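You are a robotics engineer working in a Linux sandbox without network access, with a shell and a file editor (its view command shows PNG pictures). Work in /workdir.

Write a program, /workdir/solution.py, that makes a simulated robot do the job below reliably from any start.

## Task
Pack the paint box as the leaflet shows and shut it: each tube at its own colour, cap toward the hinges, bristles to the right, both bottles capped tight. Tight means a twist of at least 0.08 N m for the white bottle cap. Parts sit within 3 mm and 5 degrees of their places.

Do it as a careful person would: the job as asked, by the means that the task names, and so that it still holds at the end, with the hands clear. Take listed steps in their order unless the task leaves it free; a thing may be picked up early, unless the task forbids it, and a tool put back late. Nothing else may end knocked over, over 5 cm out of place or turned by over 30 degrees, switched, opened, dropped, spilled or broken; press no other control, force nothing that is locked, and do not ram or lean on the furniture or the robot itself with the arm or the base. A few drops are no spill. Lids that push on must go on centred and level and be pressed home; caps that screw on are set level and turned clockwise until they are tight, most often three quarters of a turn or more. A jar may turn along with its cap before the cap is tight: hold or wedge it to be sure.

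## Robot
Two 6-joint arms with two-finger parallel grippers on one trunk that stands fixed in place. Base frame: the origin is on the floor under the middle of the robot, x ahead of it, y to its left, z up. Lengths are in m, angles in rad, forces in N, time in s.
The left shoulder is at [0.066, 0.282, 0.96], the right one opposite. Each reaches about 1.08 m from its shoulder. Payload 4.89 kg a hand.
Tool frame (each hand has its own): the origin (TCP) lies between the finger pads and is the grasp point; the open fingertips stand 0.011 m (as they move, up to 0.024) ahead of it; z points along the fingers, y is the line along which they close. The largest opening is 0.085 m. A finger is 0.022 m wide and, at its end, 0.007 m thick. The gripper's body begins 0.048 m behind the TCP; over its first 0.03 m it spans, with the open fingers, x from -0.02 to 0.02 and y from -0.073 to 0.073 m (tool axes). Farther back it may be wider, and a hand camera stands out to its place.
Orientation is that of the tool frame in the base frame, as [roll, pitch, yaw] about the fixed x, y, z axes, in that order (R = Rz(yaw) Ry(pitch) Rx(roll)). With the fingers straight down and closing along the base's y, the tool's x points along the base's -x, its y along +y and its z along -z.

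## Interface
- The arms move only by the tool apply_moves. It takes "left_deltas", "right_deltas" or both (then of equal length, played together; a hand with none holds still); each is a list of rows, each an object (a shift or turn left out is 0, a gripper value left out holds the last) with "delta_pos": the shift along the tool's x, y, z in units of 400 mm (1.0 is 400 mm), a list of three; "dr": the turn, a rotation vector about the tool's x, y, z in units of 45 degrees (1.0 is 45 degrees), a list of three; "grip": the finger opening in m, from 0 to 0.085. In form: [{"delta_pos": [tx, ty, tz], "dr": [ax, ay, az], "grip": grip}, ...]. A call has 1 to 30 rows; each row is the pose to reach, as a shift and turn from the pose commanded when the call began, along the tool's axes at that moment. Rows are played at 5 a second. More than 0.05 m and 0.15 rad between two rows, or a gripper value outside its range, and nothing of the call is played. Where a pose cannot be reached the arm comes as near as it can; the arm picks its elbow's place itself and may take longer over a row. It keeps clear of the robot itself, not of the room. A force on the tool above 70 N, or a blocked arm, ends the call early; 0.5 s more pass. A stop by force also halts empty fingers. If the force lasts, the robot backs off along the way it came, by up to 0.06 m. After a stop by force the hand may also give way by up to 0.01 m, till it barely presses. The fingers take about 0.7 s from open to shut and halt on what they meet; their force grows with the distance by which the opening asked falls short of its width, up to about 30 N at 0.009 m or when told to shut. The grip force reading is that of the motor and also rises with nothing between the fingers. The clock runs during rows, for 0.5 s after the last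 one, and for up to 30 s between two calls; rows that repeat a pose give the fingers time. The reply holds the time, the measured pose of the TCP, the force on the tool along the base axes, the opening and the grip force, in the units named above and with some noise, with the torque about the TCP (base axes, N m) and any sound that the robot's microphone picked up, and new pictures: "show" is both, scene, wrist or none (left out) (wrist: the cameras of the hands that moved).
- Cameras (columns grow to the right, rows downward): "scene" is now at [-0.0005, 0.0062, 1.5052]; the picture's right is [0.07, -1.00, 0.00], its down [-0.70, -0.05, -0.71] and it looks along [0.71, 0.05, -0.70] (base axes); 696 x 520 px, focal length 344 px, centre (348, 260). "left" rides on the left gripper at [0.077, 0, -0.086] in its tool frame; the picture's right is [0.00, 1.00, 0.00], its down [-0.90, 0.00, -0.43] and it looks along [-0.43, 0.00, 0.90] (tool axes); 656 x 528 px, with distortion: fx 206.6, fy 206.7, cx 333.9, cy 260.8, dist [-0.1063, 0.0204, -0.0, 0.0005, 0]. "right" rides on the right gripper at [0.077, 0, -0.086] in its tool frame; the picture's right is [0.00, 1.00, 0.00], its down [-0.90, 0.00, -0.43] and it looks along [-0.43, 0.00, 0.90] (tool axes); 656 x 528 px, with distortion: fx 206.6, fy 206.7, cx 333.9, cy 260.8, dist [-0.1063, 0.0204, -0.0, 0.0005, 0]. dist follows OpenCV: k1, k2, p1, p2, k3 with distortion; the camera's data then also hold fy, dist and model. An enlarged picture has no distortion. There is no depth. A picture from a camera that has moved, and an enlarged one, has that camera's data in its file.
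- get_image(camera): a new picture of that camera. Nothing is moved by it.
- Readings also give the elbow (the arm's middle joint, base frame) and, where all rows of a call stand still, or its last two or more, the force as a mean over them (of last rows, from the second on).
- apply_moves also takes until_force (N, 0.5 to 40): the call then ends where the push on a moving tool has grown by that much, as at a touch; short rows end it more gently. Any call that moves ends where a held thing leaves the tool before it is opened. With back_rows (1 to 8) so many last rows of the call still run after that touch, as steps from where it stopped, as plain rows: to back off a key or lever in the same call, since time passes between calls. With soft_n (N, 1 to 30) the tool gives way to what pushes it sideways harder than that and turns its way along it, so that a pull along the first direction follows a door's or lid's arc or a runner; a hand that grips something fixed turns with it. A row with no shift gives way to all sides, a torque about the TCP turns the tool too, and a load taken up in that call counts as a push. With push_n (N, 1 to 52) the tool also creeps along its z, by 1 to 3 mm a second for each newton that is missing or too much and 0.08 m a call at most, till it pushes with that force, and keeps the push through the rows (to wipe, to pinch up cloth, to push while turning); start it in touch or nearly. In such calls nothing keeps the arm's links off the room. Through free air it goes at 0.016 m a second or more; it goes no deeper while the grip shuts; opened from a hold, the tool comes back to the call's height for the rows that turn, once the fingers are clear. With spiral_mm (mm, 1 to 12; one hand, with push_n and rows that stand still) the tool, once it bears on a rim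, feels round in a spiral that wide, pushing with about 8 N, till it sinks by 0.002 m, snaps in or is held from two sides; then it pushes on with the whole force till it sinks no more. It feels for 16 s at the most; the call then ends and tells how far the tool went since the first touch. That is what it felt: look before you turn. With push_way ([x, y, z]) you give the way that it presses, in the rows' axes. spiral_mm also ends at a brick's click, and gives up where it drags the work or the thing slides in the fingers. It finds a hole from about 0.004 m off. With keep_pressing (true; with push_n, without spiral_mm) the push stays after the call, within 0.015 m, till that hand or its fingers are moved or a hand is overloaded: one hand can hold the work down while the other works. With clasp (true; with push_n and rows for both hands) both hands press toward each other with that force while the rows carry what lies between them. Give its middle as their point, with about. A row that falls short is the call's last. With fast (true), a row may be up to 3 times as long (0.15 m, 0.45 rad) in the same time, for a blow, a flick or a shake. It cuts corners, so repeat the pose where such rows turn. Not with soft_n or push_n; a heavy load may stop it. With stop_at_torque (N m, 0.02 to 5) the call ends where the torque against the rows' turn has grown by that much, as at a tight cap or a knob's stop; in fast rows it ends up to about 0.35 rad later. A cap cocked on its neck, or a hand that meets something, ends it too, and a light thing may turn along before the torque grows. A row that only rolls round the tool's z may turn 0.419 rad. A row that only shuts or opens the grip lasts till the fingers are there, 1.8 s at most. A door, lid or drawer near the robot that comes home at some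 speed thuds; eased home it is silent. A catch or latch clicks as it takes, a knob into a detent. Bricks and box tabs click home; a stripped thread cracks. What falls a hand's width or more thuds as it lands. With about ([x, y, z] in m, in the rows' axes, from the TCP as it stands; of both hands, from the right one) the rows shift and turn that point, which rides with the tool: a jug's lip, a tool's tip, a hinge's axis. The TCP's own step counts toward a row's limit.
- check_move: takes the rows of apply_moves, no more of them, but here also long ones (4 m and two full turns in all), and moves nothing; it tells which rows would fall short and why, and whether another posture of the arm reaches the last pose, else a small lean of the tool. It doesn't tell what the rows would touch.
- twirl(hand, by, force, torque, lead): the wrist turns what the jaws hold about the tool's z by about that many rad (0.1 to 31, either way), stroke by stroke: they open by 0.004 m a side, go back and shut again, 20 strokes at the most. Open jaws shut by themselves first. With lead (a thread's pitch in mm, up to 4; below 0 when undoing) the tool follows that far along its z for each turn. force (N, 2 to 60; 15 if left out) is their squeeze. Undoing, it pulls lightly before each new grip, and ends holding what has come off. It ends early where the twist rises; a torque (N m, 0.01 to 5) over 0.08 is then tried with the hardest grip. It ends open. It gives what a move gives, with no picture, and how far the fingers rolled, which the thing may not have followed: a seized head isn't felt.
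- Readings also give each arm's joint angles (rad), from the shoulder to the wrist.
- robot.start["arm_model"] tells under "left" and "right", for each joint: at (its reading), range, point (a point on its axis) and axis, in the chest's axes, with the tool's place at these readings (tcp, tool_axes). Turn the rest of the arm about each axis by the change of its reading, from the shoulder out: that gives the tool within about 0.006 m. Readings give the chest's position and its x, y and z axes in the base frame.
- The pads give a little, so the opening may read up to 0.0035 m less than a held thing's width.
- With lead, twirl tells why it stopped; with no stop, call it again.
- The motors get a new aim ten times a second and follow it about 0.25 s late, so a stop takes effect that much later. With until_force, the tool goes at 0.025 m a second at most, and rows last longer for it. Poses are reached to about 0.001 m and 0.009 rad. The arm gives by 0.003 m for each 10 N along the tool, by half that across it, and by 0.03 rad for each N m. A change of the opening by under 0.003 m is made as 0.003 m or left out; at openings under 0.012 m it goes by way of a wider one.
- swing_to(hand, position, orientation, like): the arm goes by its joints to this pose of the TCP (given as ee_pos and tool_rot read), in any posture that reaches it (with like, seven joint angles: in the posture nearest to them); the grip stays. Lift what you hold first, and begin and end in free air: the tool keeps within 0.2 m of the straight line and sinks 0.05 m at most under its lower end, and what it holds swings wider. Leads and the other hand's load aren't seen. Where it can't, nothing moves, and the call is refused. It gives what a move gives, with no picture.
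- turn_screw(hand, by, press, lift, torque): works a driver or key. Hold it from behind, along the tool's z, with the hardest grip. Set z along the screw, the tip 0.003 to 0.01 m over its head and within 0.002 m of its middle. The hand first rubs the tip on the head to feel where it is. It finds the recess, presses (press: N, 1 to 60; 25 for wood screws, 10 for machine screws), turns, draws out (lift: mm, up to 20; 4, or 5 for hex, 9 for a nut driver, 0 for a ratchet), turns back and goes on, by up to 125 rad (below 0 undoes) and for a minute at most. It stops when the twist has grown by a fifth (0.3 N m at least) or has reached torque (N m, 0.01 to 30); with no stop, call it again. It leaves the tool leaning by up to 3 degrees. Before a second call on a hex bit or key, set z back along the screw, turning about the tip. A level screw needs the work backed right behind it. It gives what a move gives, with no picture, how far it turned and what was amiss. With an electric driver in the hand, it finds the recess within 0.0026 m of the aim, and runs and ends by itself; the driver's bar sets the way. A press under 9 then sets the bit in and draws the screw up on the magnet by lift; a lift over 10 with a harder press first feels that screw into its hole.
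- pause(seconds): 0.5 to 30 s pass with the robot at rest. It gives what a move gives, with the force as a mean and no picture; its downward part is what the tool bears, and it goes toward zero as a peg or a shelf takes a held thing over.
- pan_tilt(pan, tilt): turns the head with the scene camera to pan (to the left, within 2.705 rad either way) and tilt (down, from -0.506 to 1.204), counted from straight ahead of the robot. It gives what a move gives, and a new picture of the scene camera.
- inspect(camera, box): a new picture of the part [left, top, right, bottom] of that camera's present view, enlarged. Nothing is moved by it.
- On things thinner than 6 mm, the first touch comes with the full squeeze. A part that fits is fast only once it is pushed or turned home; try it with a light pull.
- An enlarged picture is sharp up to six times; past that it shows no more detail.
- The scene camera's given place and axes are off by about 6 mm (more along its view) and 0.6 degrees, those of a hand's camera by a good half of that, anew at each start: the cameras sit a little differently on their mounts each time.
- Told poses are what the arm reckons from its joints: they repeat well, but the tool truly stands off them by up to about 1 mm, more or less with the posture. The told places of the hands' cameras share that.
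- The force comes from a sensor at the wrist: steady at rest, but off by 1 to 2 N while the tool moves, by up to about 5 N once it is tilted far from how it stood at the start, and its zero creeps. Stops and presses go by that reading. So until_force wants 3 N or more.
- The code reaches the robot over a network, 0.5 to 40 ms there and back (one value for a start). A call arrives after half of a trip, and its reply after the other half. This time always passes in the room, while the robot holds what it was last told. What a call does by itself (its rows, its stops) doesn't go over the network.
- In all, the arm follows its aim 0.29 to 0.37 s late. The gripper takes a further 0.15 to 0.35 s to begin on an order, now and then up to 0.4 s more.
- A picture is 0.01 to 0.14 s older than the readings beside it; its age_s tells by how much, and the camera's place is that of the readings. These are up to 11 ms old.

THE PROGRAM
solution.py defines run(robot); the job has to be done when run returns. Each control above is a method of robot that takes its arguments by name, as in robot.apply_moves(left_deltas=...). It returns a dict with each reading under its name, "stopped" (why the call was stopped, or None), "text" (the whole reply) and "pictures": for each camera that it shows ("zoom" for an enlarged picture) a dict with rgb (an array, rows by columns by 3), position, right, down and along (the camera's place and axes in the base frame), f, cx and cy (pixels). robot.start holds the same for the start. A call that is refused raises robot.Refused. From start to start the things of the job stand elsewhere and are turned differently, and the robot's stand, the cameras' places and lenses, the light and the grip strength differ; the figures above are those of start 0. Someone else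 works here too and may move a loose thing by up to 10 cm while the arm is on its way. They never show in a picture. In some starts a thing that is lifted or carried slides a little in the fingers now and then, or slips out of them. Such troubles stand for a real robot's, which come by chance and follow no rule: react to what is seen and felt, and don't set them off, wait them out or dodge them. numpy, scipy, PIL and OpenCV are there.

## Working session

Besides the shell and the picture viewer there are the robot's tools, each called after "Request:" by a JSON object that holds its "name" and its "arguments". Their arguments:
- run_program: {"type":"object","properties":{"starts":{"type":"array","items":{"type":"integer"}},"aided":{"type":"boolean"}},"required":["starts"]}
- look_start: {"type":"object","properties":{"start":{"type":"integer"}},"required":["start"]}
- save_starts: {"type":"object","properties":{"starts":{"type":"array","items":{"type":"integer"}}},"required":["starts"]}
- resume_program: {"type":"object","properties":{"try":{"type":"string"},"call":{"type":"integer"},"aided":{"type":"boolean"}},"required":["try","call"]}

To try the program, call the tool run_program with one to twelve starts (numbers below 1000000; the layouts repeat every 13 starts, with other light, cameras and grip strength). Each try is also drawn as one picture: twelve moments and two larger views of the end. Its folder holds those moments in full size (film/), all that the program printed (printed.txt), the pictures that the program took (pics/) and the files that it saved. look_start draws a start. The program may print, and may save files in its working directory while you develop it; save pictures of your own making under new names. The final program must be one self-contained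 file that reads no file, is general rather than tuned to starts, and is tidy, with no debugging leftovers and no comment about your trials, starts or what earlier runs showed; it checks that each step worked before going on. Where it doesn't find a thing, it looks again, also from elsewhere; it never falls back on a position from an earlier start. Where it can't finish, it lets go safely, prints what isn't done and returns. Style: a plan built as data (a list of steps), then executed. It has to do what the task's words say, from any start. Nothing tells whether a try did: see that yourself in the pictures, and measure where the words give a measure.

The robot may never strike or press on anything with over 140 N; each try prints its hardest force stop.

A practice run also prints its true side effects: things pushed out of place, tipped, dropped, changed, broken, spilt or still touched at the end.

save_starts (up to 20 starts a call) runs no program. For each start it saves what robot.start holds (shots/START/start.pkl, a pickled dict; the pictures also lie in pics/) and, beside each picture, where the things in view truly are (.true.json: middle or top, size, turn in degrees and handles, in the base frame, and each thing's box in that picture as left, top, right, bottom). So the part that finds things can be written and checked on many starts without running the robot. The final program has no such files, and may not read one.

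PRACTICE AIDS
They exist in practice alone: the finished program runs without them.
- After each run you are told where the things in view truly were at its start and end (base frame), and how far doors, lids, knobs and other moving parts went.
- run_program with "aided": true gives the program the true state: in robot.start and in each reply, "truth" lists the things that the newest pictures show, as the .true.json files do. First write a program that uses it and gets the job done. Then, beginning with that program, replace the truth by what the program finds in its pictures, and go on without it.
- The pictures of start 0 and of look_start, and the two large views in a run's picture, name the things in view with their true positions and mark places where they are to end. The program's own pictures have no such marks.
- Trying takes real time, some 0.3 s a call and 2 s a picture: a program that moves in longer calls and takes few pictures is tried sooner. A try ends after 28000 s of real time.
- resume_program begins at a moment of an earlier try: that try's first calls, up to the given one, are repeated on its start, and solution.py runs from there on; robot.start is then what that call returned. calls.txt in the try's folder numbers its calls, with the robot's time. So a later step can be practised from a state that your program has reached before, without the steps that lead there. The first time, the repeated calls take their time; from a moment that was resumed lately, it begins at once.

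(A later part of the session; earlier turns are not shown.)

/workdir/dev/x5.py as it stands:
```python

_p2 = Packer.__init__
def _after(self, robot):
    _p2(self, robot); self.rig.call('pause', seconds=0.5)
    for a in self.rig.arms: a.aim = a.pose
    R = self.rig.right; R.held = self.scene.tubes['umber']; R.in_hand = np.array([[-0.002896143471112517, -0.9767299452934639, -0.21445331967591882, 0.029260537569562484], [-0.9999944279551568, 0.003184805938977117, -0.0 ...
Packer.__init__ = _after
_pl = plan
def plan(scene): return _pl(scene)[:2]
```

```bash
cd /workdir && cat src/60_plan.py src/50_arm.py
```

```text
# ---------------------------------------------------------------------------------- choosing grips and ways

HOVER = 0.045
POOR_HOLD, REGRASP = 3.0, 6.0
LOST_MOTION = 1.5 * MM
ARMS_APART = 0.115
# Ever tighter berths for a way: how far the load may sag, the room wanted at the ends, and how fast it widens from there.
BERTHS = ((0.04, 0.012, 0.12), (0.025, 0.012, 0.12), (0.025, 0.012, 0.03), (0, 0.012, 0.03), (0, 0.003, 0.06), (0, 0.003, 0.015))
PARKING = {'left': tool_pose((0.50, 0.30, 1.06), -35 * DEG, (-14 * DEG, -20 * DEG)),
           'right': tool_pose((0.48, -0.38, 1.06), 50 * DEG, (19 * DEG, -16 * DEG))}


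class Station:
    """A pose at which a part is taken up, put down, or passed from hand to hand in the air."""

    def __init__(self, T, cost=0.0, final=False, airborne=False, most_lean=62 * DEG):
        self.pose, self.cost, self.final, self.airborne, self.most_lean = T, cost, final, airborne, most_lean


class Hold:
    """An arm that has a part by a grip at a station, with the opening at which its fingers come and go."""

    def __init__(self, arm, grip, station, tool, opening, cost):
        self.arm, self.grip, self.station, self.tool, self.opening, self.cost = arm, grip, station, tool, opening, cost
        self.part_pose = tool @ inv(grip.pose)

    def backed(self, distance=HOVER):
        """The tool drawn back from the part, as nearly upward as its fingers allow."""
        y = self.tool[:3, 1]
        away = -self.tool[:3, 2] if self.station.airborne else unit(UP - y * y[2])
        return shift(*away * distance) @ self.tool


def links_line(arm, tool):
    joints = arm.linkage.solve(tool)[2]
    return np.vstack([np.linspace(a, b, count) for a, b, count in zip(joints, joints[1:], (14, 5, 2, 5, 2))])


def links_room(arm, tool, things, other_tool):
    """The room round the forearm and wrist, to the other arm and to the first four things: the furniture and the case."""
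    line = links_line(arm, tool)
    apart = np.linalg.norm(line[:, None] - links_line(arm.other, other_tool), axis=2).min()
    return min([apart - 0.07] + [shape.clearance(apply(inv(T), line), 0.08) for shape, T in things[:4]]) - 0.05


def hand_room(tool, opening, things, limit=0.02):
    return room(hand_shape(round(opening / MM * 2) / 2), tool, things, limit)


class Route:
    """The search for the cheapest chain of holds that brings a part to one of its goals."""

    def __init__(self, scene, arms, part, goals=()):
        self.scene, self.arms, self.part, self.goals = scene, arms, part, list(goals)
        self.things, self.grips = scene.things(part), list(part.kind.grips)
        self.holder = next((arm for arm in arms if arm.held is part), None)
        if self.holder:
            self.grips.append(Grip(inv(self.holder.in_hand), self.holder.held_width, 0.0))
        self.rough, self.hold = functools.lru_cache(None)(self.rough), functools.lru_cache(None)(self.hold)

    def rough(self, station):
        """All tool poses for a station, by twin and grip, and what they cost each arm by reach and lean alone."""
        tools = station.pose @ np.array(self.part.kind.twins)[:, None] @ np.array([grip.pose for grip in self.grips])
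        lean = np.arccos(np.clip(-tools[..., 2, 2], -1, 1))
        cost = (lean / (40 * DEG)) ** 2 + 0.3 * (1 + tools[..., 0, 0]) + [grip.cost for grip in self.grips]
        spare = np.array([np.min([arm.spare(T) for T in (tools, shift(z=HOVER) @ tools)], axis=0)
                          for arm in self.arms])
        cost = cost + np.maximum(0, 1.2 - spare / 0.04) ** 2
        return tools, np.where((spare > 0.008) & (lean < station.most_lean), cost, np.inf)

    def links_clear(self, arm, tool):
        return links_room(arm, tool, self.things, PARKING[arm.other.name]) > 0.004

    def hold(self, station, arm, grip, taking):
        """The best hold at a station that keeps clear of everything, or None."""
        tools, costs = self.rough(station)
        width = self.grips[grip].width
        for twin in np.argsort(costs[arm, :, grip])[:np.isfinite(costs[arm, :, grip]).sum()]:
            tool = tools[twin, grip]
            if taking and self.part.failures(tool) > 2 or not self.links_clear(self.arms[arm], tool):
                continue
            for play, cost in ((12, 0.0), (7, 0.4), (4, 1.0), (2.8, 2.0)) if taking else ((6, 0.0), (2.8, 0.2)):
                opening = min(width + play * MM, OPEN)
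                left = hand_room(tool, opening, self.things, 3 * MM)
                cost += costs[arm, twin, grip] + max(0, 1 - left / (2.5 * MM)) + 2 * self.part.failures(tool)
                hold = Hold(self.arms[arm], self.grips[grip], station, tool, opening, cost)
                if left > 0.3 * MM and all(self.links_clear(hold.arm, T) and hand_room(T, opening, self.things, 3 * MM) > 1 * MM
                                           for T in (hold.backed(), shift(z=HOVER) @ tool)):
                    return hold
        return None

    def free_spots(self, avoid=(), at_once=False):
        """Level places with room round them, for each way that the part can lie and face.

        They are those where it lies steadily, or if it is to be put down at once, those that the hand reaches with it.
        """
        kind, scene = self.part.kind, self.scene
        rows = [scene.bench @ shift(y=y) for y in (-0.125, -0.06, 0.02)] + [scene.table @ shift(0, -0.21, TABLE_TOP - MAT_TOP)]
        spots = [row @ shift(x) for row in rows for x in np.arange(-0.36, 0.4, 0.06)]
        others = scene.case() + scene.loose(self.part) + [(FIXTURES, scene.bench)] + list(avoid)
        middle = (self.part.pose[:3, 3] + self.goals[0].pose[:3, 3]) / 2 if self.goals else self.part.pose[:3, 3]
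        spots.sort(key=lambda spot: np.linalg.norm(spot[:2, 3] - (0.68, middle[1])) + 0.03 * (spot[2, 3] < MAT_TOP - MM))
        for resting, fold in kind.lies:
            rolls, size = 4.0 * (kind.round and fold == 1), np.ptp(apply(resting, kind.shape.corners), axis=0)
            if not at_once and size[:2].min() < 0.4 * size[2]:
                continue
            for yaw in np.arange(0, 360 / fold, 45) if fold else [0]:
                poses = [spot @ turn('z', yaw * DEG) @ resting for spot in spots]
                poses = [T for T in poses if not at_once or self.holder.spare(T @ np.array(kind.twins) @ self.grips[-1].pose).max() > 0.03]
                free = (T for T in poses if self.level_under(T) and room(kind.shape, T, others, 0.024) > 0.022)
                yield from (Station(T, REGRASP + rolls + 0.1 * rank) for rank, T in enumerate(itertools.islice(free, 0, 5, 2)))

    def level_under(self, T):
        """Whether the part lies wholly on the mat or wholly on the table."""
        corners, scene = apply(T, self.part.shape.corners), self.scene
        if corners[:, 2].min() > MAT_TOP - 4 * MM:
            return scene.within(scene.bench, corners, (0.42, 0.152)).all()
        return (scene.table_seen and scene.within(scene.table, corners, (0.58, 0.25)).all()
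                and not scene.within(scene.bench, corners, (0.432, 0.162)).any())

    def roomier_shifts(self):
        """Level shifts that would give the part more room, the best first."""
        part, scene = self.part, self.scene
        others = scene.case() + scene.loose(part) + [(FIXTURES, scene.bench), (BACKDROP, scene.table)]
        if part.corners()[:, 2].min() < MAT_TOP - 4 * MM:
            others.append((MAT.shape, scene.bench))
        now, steps = room(part.shape, part.pose, others), []
        for step in np.vstack([ring(2, 0, length, sides=12) for length in (0.02, 0.03, 0.06, 0.09)]) @ scene.box[:3, :3].T:
            rooms = [room(part.shape, shift(*step * share) @ part.pose, others, 0.03) for share in (0.1, 0.3, 0.6, 1)]
            if min(rooms) > min(now - 0.5 * MM, 2 * MM) and self.level_under(shift(*step) @ part.pose):
                steps.append((rooms[-1] - 0.15 * np.linalg.norm(step) - 0.4 * max(0.0, part.pose[0, 3] + step[0] - 0.9), step))
        return [step for _, step in sorted(steps, key=lambda pair: -pair[0])[:6]]

    def fingertip_poses(self, step):
        """Poses at which shut fingertips get a purchase on the part, to draw it by a shift.

        A brush would roll away except at its flat ferrule, and a tube goes toward its tail only if hooked by its shoulder.
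        """
        part, way = self.part, unit(step)
        hooked = part.kind is TUBE and way @ part.pose[:3, 1] < -0.5
        spot = np.r_[apply(part.pose, (0.045 * (part.kind is BRUSH), 0.029 * hooked, 0))[:2], part.corners()[:, 2].max()]
        leans = [lean for size in (20, 40, 55) for lean in ring(2, 0, size * DEG, sides=8) if not hooked or abs(unit(lean) @ way) < 0.4]
        for lean in [np.zeros(3)] * (not hooked) + leans:
            for ahead, yaw in itertools.product((-2,) if lean.any() else (-3, 0, 3, 5.5, 8), range(0, 360, 45)):
                tool = tool_pose((0, 0, 0), heading(self.scene.box) + yaw * DEG, lean[:2])
                corners = apply(tool, hand_shape(0).corners)
                yield shift(*spot + way * ahead * MM - corners[corners[:, 2] < corners[:, 2].min() + 0.5 * MM].mean(0)) @ tool

    def drag(self):
        """A way to draw the part onto a goal that it lies just beside, or else to more room: an arm, its pose and the shift."""
        part = self.part
        steps = [(goal.pose - part.pose)[:3, 3] * (1, 1, 0) for goal in self.goals[:1] if gap(goal.pose, part.pose)[0] < 0.012]
        for step in [step + unit(step) * LOST_MOTION for step in steps] or (self.roomier_shifts() if part.searches else []):
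            for tool, arm in itertools.product(self.fingertip_poses(step), self.arms):
                if part.failures(tool) < 2 and all(
                        arm.spare(T) > 0.012 and self.links_clear(arm, T) and hand_room(T, 0, self.things, 3 * MM) > 1 * MM
                        for T in (tool, shift(*step) @ tool, shift(z=HOVER) @ tool, shift(*step + UP * HOVER) @ tool)):
                    return arm, tool, step
        return None

    def passing_places(self):
        between = self.scene.bench @ shift(0, -0.19, 0.21)
        for (resting, _), yaw, tilt in itertools.product(self.part.kind.lies, range(0, 360, 90), (-45, 45)):
            T = between @ turn('y', tilt * DEG) @ turn('z', yaw * DEG) @ pose(axes=resting[:3, :3])
            yield Station(T, 1.5 * REGRASP, airborne=True)

    def apart(self, giving, taking):
        """Whether two hands can have the part at once."""
        hand = [(hand_shape(round(giving.opening / MM)), giving.tool)]
        return giving.arm is not taking.arm and all(
            links_room(taking.arm, T, [], giving.tool) > ARMS_APART and hand_room(T, taking.opening, hand) > 0.01
            for T in (taking.tool, taking.backed()))

    def search(self, stations):
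        """A* over holds. Clearances are worked out only for the links that come to the front of the queue."""
        to_goal = np.min([self.rough(goal)[1].min(1) + goal.cost for goal in self.goals], axis=0)
        rest = np.minimum(to_goal, REGRASP + 1)
        queue, order, done = [], itertools.count(), set()

        def offer(spent, guess, chain, link):
            heapq.heappush(queue, (spent + guess, next(order), spent, chain, link))

        def take(spent, chain, station):
            costs = self.rough(station)[1].min(1)[:, :len(self.part.kind.grips)]
            for arm, grip in np.argwhere(np.isfinite(costs)).tolist():
                offer(spent, costs[arm, grip] + rest[arm, grip], chain, (station, arm, grip, True))

        def bring(spent, chain, arm, grip):
            for station in stations:
                cost = self.rough(station)[1][arm, :, grip].min() + station.cost
                if np.isfinite(cost):
                    offer(spent, cost + (not station.final), chain, (station, arm, grip, False))

        if self.holder:
            bring(0.0, [], self.arms.index(self.holder), len(self.grips) - 1)
        else:
            take(0.0, [], Station(self.part.pose))
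        while queue and self.hold.cache_info().misses < 2500:
            _, _, spent, chain, link = heapq.heappop(queue)
            station, arm, grip, taking = link
            key = (arm, grip) if taking else (station, arm, grip) if station.airborne else station
            hold = None if key in done else self.hold(*link)
            if hold is None:
                continue
            if not chain or chain[-1] is not hold:
                if taking and station.airborne and not self.apart(chain[-1], hold):
                    continue
                spent += hold.cost + station.cost * (not taking)
                offer(spent, rest[arm, grip] if taking else not station.final, chain + [hold], link)
            elif station.final:
                return chain
            else:
                done.add(key)
                bring(spent, chain, arm, grip) if taking else take(spent, chain, station)
        return None

    def to_free_spot(self):
        self.goals = [Station(shift(z=drop) @ spot.pose, spot.cost + 500 * drop, final=True)
                      for spot in self.free_spots(at_once=True) for drop in (0, 4 * MM, 12 * MM)]
        return self.search(self.goals) if self.goals else None

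    def holds(self):
        """The chain of holds, straight to a goal if that can be done, else by way of other stations."""
        return self.goals and (self.search(self.goals) or self.search([*self.goals, *self.free_spots(), *self.passing_places()]))


def clear_way(arm, goal, things, opening):
    """Poses that lead the hand and its load round everything to a goal.

    Only the ends of the way may be tight, and between them the load gets room to sag in the fingers, if that can be had.
    """
    def round_load(T):
        return room(arm.held.shape, T @ arm.in_hand, things) if arm.held else 1.0

    def left(T):
        return min(round_load(T), hand_room(T, opening, things), links_room(arm, T, things, arm.other.aim) + 0.008)

    def stood_off(T, height, back):
        toward = unit(arm.linkage.base[:2] - T[:2, 3])
        return shift(*toward * back, max(0.0, height - T[2, 3])) @ T

    def wanted(T, at_ends, widening):
        return min(0.012, *(min(at_ends, margin - 1 * MM) + widening * np.dot(gap(end, T), (1, 0.1)) for end, margin in ends))

    start = arm.aim
    ends, top = [(T, left(T)) for T in (start, goal)], max(start[2, 3], goal[2, 3])
    ways = [[]] + [[stood_off(start, height, a), stood_off(goal, height, b)] for height in (top, 0.87, 0.93, 1.0, 1.07)
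                   if height >= top for a, b in itertools.product((0.0, 0.08, 0.2), repeat=2)]
    ways.sort(key=lambda way: np.linalg.norm(np.diff([T[:3, 3] for T in (start, *way, goal)], axis=0), axis=1).sum())
    for (sag, *berth), way in itertools.product(BERTHS, ways):
        poses = arm.path(*way, goal, step=0.02, swing=0.15)
        between = [T for T in poses if min(np.linalg.norm((T - end)[:2, 3]) for end in (start, goal)) > 0.015]
        if (arm.spare(np.array(poses)).min() > min(0.004, arm.spare(start) - 1 * MM)
                and all(round_load(shift(z=-sag) @ T) > 0.5 * MM for T in between if sag)
                and all(left(T) > wanted(T, *berth) for T in poses)):
            return [*way, goal]
    raise Trouble(f'no clear way for the {arm.name} arm')


# ---------------------------------------------------------------------------------- moving an arm

class Trouble(Exception):
    """A step did not go as it should."""


class Rig:
    """The robot with its newest readings."""

    def __init__(self, robot):
        self.robot, self.state, self.lenses = robot, dict(robot.start), robot.start['pictures']
        self.arms = self.left, self.right = Arm(self, 'left'), Arm(self, 'right')
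        self.left.other, self.right.other = self.right, self.left

    def call(self, control, **arguments):
        try:
            reply = getattr(self.robot, control)(**arguments)
        except self.robot.Refused as refusal:
            raise Trouble(f'{control} was refused: {refusal}') from refusal
        self.state.update(reply)
        return reply


class Arm:
    def __init__(self, rig, name):
        self.rig, self.name = rig, name
        self.linkage = Linkage(rig.state['arm_model'][name], np.array(rig.state['chest position']))
        self.aim, self.mount = self.pose, MOUNT
        self.other = self.grey = self.held = self.in_hand = self.held_width = None
        self.mishaps = 0

    def read(self, what):
        return np.array(self.rig.state[f'{self.name}_{what}'])

    @property
    def pose(self):
        return pose(self.read('ee_pos'), Rotation.from_euler('xyz', self.read('tool_rot')).as_matrix())

    @property
    def width(self):
        return float(self.read('gripper_width'))

    def squeeze(self):
        """The grip's force, as the mean of two readings."""
        first = self.read('gripper_force')
        self.rig.call('pause', seconds=0.5)
        return (first + self.read('gripper_force')) / 2

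    def lost_load(self):
        return self.held and (self.width < self.held_width - 2.2 * MM or self.read('gripper_force') < 1 and self.squeeze() < 0.5)

    def hand(self):
        return hand_shape(round(self.width / MM)), self.pose

    def spare(self, T):
        return self.linkage.solve(T)[0]

    def between(self, A, B, step=0.045, swing=0.135):
        """Poses from A to B, round the way that the wrist's range allows."""
        (yaw_a, lean_a), (yaw_b, lean_b) = yaw_and_lean(A), yaw_and_lean(B)
        change = (yaw_b - yaw_a + np.pi) % (2 * np.pi) - np.pi
        rolls = self.linkage.solve(np.array([A, B]))[1]
        change += 2 * np.pi * np.round((rolls[0] - rolls[1] - change) / (2 * np.pi))
        angle = np.hypot(change, np.linalg.norm(lean_b - lean_a)) * (1 + 0.3 * np.linalg.norm([lean_a, lean_b], axis=1).max())
        count = int(np.ceil(max(gap(A, B)[0] / step, angle / swing, 1)))
        return [tool_pose(A[:3, 3] + (B[:3, 3] - A[:3, 3]) * part, yaw_a + change * part, lean_a + (lean_b - lean_a) * part)
                for part in np.arange(1, count + 1) / count]

    def path(self, *poses, **limits):
        return [T for A, B in zip((self.aim,) + poses, poses) for T in self.between(A, B, **limits) + [B]]

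    def rows(self, poses, grip=None):
        rows = []
        for T in poses:
            six = six_of(inv(self.aim) @ T)
            rows.append({'delta_pos': (six[:3] / 0.4).tolist(), 'dr': (six[3:] / (45 * DEG)).tolist()})
            if grip is not None:
                rows[-1]['grip'] = float(np.clip(grip, 0, OPEN))
        return rows

    def play(self, poses, grip=None, **options):
        """Run through poses; returns why the arm stopped early, or None."""
        poses = list(poses)
        while poses:
            count = next((i for i, T in enumerate(poses[:30]) if gap(self.aim, T)[1] > 2.9), 30)
            part, poses = poses[:count], poses[count:]
            reply = self.rig.call('apply_moves', **{self.name + '_deltas': self.rows(part, grip)}, **options)
            if reply['stopped'] or gap(part[-1], self.pose)[0] > 0.012:
                self.aim = self.pose
                return reply['stopped'] or 'fell short'
            self.aim = part[-1]
        return None

    def move(self, *poses, grip=None, **options):
        """Go through poses in free air and come to rest; back away from anything that stops the arm."""
        way = [self.aim] + self.path(*poses)
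        stopped = self.play(way[1:], grip, **options)
        if stopped:
            if 'left the tool' not in stopped:
                reached = np.argmin([np.dot(gap(T, self.pose), (1, 0.1)) for T in way])
                self.play(self.path(*way[:reached][:-3:-1]))
            raise Trouble(f'the {self.name} arm was stopped: {stopped}')
        if self.lost_load():
            raise Trouble(f'the {self.held.name} has slipped out of the fingers')

    def steer(self, T, within=0.25 * MM):
        """Go to a pose close by and correct for the joints' friction."""
        self.move(T)
        for _ in range(3):
            off, askew = gap(self.pose, T)
            if max(off, 0.1 * askew) < within:
                break
            self.move(self.aim @ inv(self.pose) @ T)
        self.aim = T

    def feel(self, T, force=4, step=0.005):
        """Go slowly to a pose, or until something is touched; tells how far short of it the tool is."""
        way = unit((T - self.aim)[:3, 3])
        self.play(self.path(T, step=step), until_force=force)
        return (T - self.pose)[:3, 3] @ way

    def press(self, T, force):
        """Shift sideways to over or under a pose, while pushing straight down."""
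        level = pose((*T[:2, 3], self.aim[2, 3]), T[:3, :3])
        rows = self.rows(self.path(level, step=max(MM, gap(self.aim, level)[0] / 24)) + [level] * 2)
        self.rig.call('apply_moves', **{self.name + '_deltas': rows}, push_n=force, push_way=(-UP @ self.aim[:3, :3]).tolist())
        self.aim = pose((*T[:2, 3], self.pose[2, 3]), T[:3, :3])

    def jaws(self, opening):
        self.play([self.aim] * 2, opening)

    def twirl(self, **settings):
        reply = self.rig.call('twirl', hand=self.name, **settings)
        self.aim = self.pose
        return reply

    def look(self, points, margin=0.01):
        """An enlarged picture that holds these points."""
        local = apply(inv(self.pose @ self.mount), points)
        flat = np.vstack([(local[:, :2] + side * margin) / np.maximum(local[:, 2:], 0.03) for side in (-1, 1)])
        flat[:, 1] = np.minimum(flat[:, 1], 0.62)
        lens, square = self.rig.lenses[self.name], np.sum(flat ** 2, axis=1, keepdims=True)
        size = np.array(lens['rgb'].shape[1::-1])
        pixels = flat * (1 + lens['dist'][0] * square + lens['dist'][1] * square ** 2) * lens['f'] + (lens['cx'], lens['cy'])
        low, high = np.clip([pixels.min(0), pixels.max(0)], 0, size)
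        half = np.clip(np.max((high - low) / size), 1 / 6, 1) * size / 2
        middle = np.clip((low + high) / 2, half, size - half)
        box = np.round(np.r_[middle - half, middle + half]).astype(int).tolist()
        picture, tool = self.rig.call('inspect', camera=self.name, box=box)['pictures']['zoom'], self.pose
        view = View(picture, tool @ self.mount, [(finger_screen(round(self.width / MM)), tool), self.other.hand()], self.grey)
        view.tool, view.opening = tool, round(self.width / MM, 1)
        return view
```

```bash
cd /workdir && cat dev/ed.py && grep -n "sighted" -r src dev/hooks.py dev/lib.py dev/res*.py dev/x5.py 2>/dev/null; cat dev/hooks.py; cat dev/res.sh dev/build.sh dev/rep.sh
```

```text
import os; os.chdir('/workdir')
def sub(f,a,b):
    import glob; f=glob.glob('src/%s*'%f)[0] if '/' not in f else f
    s=open(f).read(); assert s.count(a)==1,(f,a[:80],s.count(a)); open(f,'w').write(s.replace(a,b))
def between(f,a,z,b):
    "replace from the start of a up to (not including) z"
    import glob; f=glob.glob('src/%s*'%f)[0] if '/' not in f else f
    s=open(f).read(); assert s.count(a)==1,(f,a[:80],s.count(a)); i=s.index(a); j=s.index(z,i+1) if z else len(s); open(f,'w').write(s[:i]+b+s[j:])
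src/72_handling.py:77:        thought, doubtful = part.pose, hold.cost > POOR_HOLD and not part.sighted
src/72_handling.py:86:        part.sighted = False
src/55_scene.py:20:        self.pose, self.last_seen, self.sighted, self.searches, self.tried = None, None, False, 0, []
src/55_scene.py:31:        self.pose, self.last_seen, self.sighted = None, self.pose, False
src/70_skills.py:131:        part.pose, part.sighted, part.searches = T, True, 0


# ================= dev hooks
import pickle, time, sys, traceback
np.set_printoptions(precision=1, suppress=True, linewidth=200)
LOG = open('log.txt', 'w'); COUNT = [0, 0]; RIG = []
def log(*a):
    print('%5.0f/%d' % (RIG[0].state['time'] if RIG else 0, COUNT[1]), *a, file=LOG, flush=True)
def show(T): return np.r_[T[:3, 3] * 1000, Rotation.from_matrix(T[:3, :3]).as_euler('xyz', degrees=True)].round(1)
def dev(T): s = six_of(T); return np.r_[s[:3] * 1000, s[3:] / DEG].round(1)
def tell(h):
    y, l = yaw_and_lean(h.tool); return '%s%s(%.2f,%.2f) y%.0f l%.0f/%.0f o%.0f c%.1f' % (h.arm.name[0], '^' * h.station.airborne, *h.tool[:2, 3], y / DEG, *(l / DEG), (h.opening - h.grip.width) / MM, h.cost)
def wrap(cls, name, after=None, before=None):
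    old = getattr(cls, name, None)
    if old is None: return
    def new(self, *a, **k):
        memo = before(self, *a, **k) if before else None
        r = old(self, *a, **k)
        if after: after(self, r, memo, *a, **k)
        return r
    setattr(cls, name, new)
def _call(self, r, m, control, **k):
    COUNT[1] += 1
    if not RIG: RIG.append(self)
    extra = [l for l in r['text'].split('\n') if l and not l.startswith(('left', 'right', 'time', 'chest', 'head', 'hardest press', 'stops so far'))]
    if extra and control != 'inspect': log('   >', control, ' | '.join(extra).replace('; the commanded pose now lies on the row\'s line, as far along as the tool got', '').replace('the force on the tool changed by as much as was asked', 'touch')[:200])
wrap(Rig, 'call', _call)
TRUTH = []
def vs_truth(part):
    c = [np.array(a['centre']) for a in TRUTH if a['name'].split()[-1] == part.name.split()[-1]]
    if not c or part.pose is None: return ''
    return 'err %s' % min(((part.pose[:3, 3] - p) * 1000 for p in c), key=np.linalg.norm).round(1)
def camera_pose(picture):
    return pose(picture['position'], Rotation.from_matrix(np.stack([picture['right'], picture['down'], picture['along']], axis=1)).as_matrix())
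def _look(self, v, m, *a, **k):
    COUNT[0] += 1; v.n = COUNT[0]; TRUTH[:] = self.rig.state.get('truth') or []
    pickle.dump(dict(jpg=cv2.imencode('.jpg', v.rgb, [1, 97])[1], f=v.f, cx=v.centre[0] + .5, cy=v.centre[1] + .5, tool=v.tool, mount=self.mount, width=self.width, arm=self.name, other=(self.other.pose, self.other.width), truth=list(TRUTH), grey=self.grey, in_hand=self.in_hand, held=self.held and PK[0].scene.parts.index(self.held),
                     scene=dict(table=PK[0].scene.table, bench=PK[0].scene.bench, box=PK[0].scene.box, lid=PK[0].scene.lid, poses=[p.pose for p in PK[0].scene.parts])), open('v%03d.pkl' % v.n, 'wb'))
wrap(Arm, 'look', _look)
PK = []
wrap(Packer, '__init__', lambda self, *a: PK.append(self))
wrap(Route, 'holds', lambda self, r, t0: log('route', self.part.name, '%.0fs' % (time.process_time() - t0), ' | '.join(tell(h) for h in r or [])), lambda self: time.process_time())
GR = []
wrap(Scene, 'grade', lambda self, r, m, *a: GR.append(round(r * 100)))
SU = []; _support = support
def support(*a): r = _support(*a); SU.append(round(r * 100)); return r
wrap(Scene, 'settled', lambda self, r, m, views, part, T: log('  settled v%d' % COUNT[0], part.name, GR[-3:], dev(inv(T) @ r[1])))
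wrap(Watcher, 'sight', lambda self, r, m, arm, part, *a: TRUTH and log('   ', vs_truth(part)))
wrap(Arm, 'press', lambda self, r, m, T, f: log('  press', (self.pose - T)[:3, 3] * 1000, self.read('force'), self.read('wrist_torque')))
wrap(Scene, 'find_near', lambda self, r, m, views, part, *a: log('  find_near v%d' % COUNT[0], part.name, sorted(GR[-20:])[-4:], part.pose is not None and show(part.pose), vs_truth(part)))
wrap(Scene, 'find_parts', lambda self, r, old, *a: log('  found v%d' % COUNT[0], *[(p.name, p.pose is not None and show(p.pose)[:3].round().tolist()) for p in old] if len(old) < 6 else ['missing', [p.name for p in old if p.pose is None]]), lambda self, *a: [p for p in self.parts if p.pose is None])
wrap(Scene, 'refit_box', lambda self, r, old, *a: log('  box v%d' % COUNT[0], r, dev(inv(old) @ self.box)), lambda self, *a: self.box)
wrap(Watcher, 'check_load', lambda self, r, old, arm, *a: log('  load v%d' % COUNT[0], SU[-2:], np.r_[(arm.in_hand - old)[:3, 3] * 1000, dev(arm.in_hand @ inv(old))[3:]], vs_truth(arm.held)), lambda self, arm, *a: arm.in_hand)
wrap(Arm, 'jaws', lambda self, r, m, o: log('  jaws %.1f -> %.1f' % (o / MM, self.width / MM), self.read('gripper_force'), self.read('force')))
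wrap(Arm, 'feel', lambda self, r, m, T, *a, **k: log('  feel %.1f' % (r * 1000), (self.pose - T)[:3, 3] * 1000, self.read('force')))
wrap(Handler, 'is_seated', lambda self, r, m, part, seat: part.pose is not None and not any(a.held for a in self.rig.arms) and self.scene.in_box(part.pose) and log('seated', part.name, r, GR[-1:], show(inv(seat.pose) @ inv(self.scene.box) @ part.pose), vs_truth(part)))
wrap(Packer, 'slide_box', lambda self, r, m, boxes: log('  slid', show(inv(self.scene.bench) @ self.scene.box)))
wrap(Route, 'drag', lambda self, r, m: log('  drag', r and (r[0].name, show(r[1]), r[2] * 1000)))
wrap(Arm, 'play', lambda self, r, m, poses, *a, **k: not self.held and self.width > .055 and self.read('gripper_force') > 12 and log('  play', self.width, self.read('force'), self.read('wrist_torque'), show(inv(PK[0].scene.bench) @ PK[0].scene.box)[[0, 1, 5]]))
_ti = Trouble.__init__
def _trouble(self, *a): _ti(self, *a); log('TROUBLE', *a, GR[-2:], SU[-2:])
Trouble.__init__ = _trouble
def snapshot(pk, i):
    S = pk.scene
    pickle.dump(dict(step=i, call=COUNT[1], table=S.table, bench=S.bench, box=S.box, lid=S.lid, greys=[a.grey for a in pk.rig.arms], poses=[p.pose for p in S.parts], arms=[(a.aim, a.mount, a.held and S.parts.index(a.held), a.in_hand, a.held_width) for a in pk.rig.arms],
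                     state={k: v for k, v in pk.rig.state.items() if k != 'pictures'}, lenses={k: {**v, 'rgb': v['rgb'].shape} for k, v in pk.rig.lenses.items()}), open('s%02d.pkl' % i, 'wb'))
RESUME = None
_plan0 = plan
def plan(scene):
    def logged(i, words, action):
        def f(pk, *a):
            snapshot(pk, i); log('== step', i, words); return action(pk, *a)
        return f
    steps = [(w, logged(i, w, act), *a) for i, (w, act, *a) in enumerate(_plan0(scene))]
    return steps[RESUME['step']:] if RESUME else steps
_pinit = Packer.__init__
def _resumed(self, robot):
    if RESUME:
        class R:
            start = {**RESUME['state'], 'pictures': {k: {**v, 'rgb': np.zeros(v['rgb'], np.uint8)} for k, v in RESUME['lenses'].items()}}
            def __getattr__(s, n): return getattr(robot, n)
        _pinit(self, R()); S = self.scene; COUNT[1] = RESUME['call']
        S.bench, S.box, S.lid = (RESUME[k] for k in ('bench', 'box', 'lid')); S.table = RESUME.get('table', S.bench); S.table_seen = True
        for a, g in zip(self.rig.arms, RESUME.get('greys') or [RESUME['grey']] * 2): a.grey = g
        for p, T in zip(S.parts, RESUME['poses']): p.pose = T
        for a, (aim, mount, held, in_hand, w) in zip(self.rig.arms, RESUME['arms']):
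            a.aim, a.mount, a.held, a.in_hand, a.held_width = aim, mount, None if held is None else S.parts[held], in_hand, w
    else: _pinit(self, robot)
Packer.__init__ = _resumed
wrap(Scene,'refit_lid',lambda self,r,m,*a: log('  lid v%d'%COUNT[0], round(self.lid/DEG,2), SU[-3:]))
wrap(Scene,'find_table',lambda self,r,m,*a: log('  table', self.table_seen, SU[-4:], show(self.table)[[0,1,5]], show(self.bench)[[0,1,5]]))
# res.sh run step [extra files]: build a solution that resumes at a step; prints the call number
cd /workdir; r=$(ls -d runs/*$1 | tail -1); n=$2; shift; shift
python - <<P > tmp/res.py
import base64,pickle,sys
b=open('$r/s%02d.pkl'%$n,'rb').read(); print('import base64\nRESUME = pickle.loads(base64.b64decode(%r))'%base64.b64encode(b)); print('$r call',pickle.loads(b)['call'],file=sys.stderr)
P
sh dev/build.sh tmp/res.py "$@"
cd /workdir; cat src/*.py dev/hooks.py "$@" > solution.py; python -c "import ast;ast.parse(open('/workdir/solution.py').read())"
# rep.sh run: the notable lines of a log
cd /workdir; for r in runs/$1*; do echo "##### $r $(tail -1 $r/log.txt | cut -c1-10)"; grep "TROUBLE\|seated.*False\|drag\|find_near\|heard\|left the tool\|blocked\|lid v\|slid\|above 70" $r/log.txt | grep -v "seated cap False \[[0-9]*\] \[ *-\?[01]\.[0-9]* *-\?[01]\." | uniq | cut -c1-${2:-130} | head -${3:-14}; done
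```

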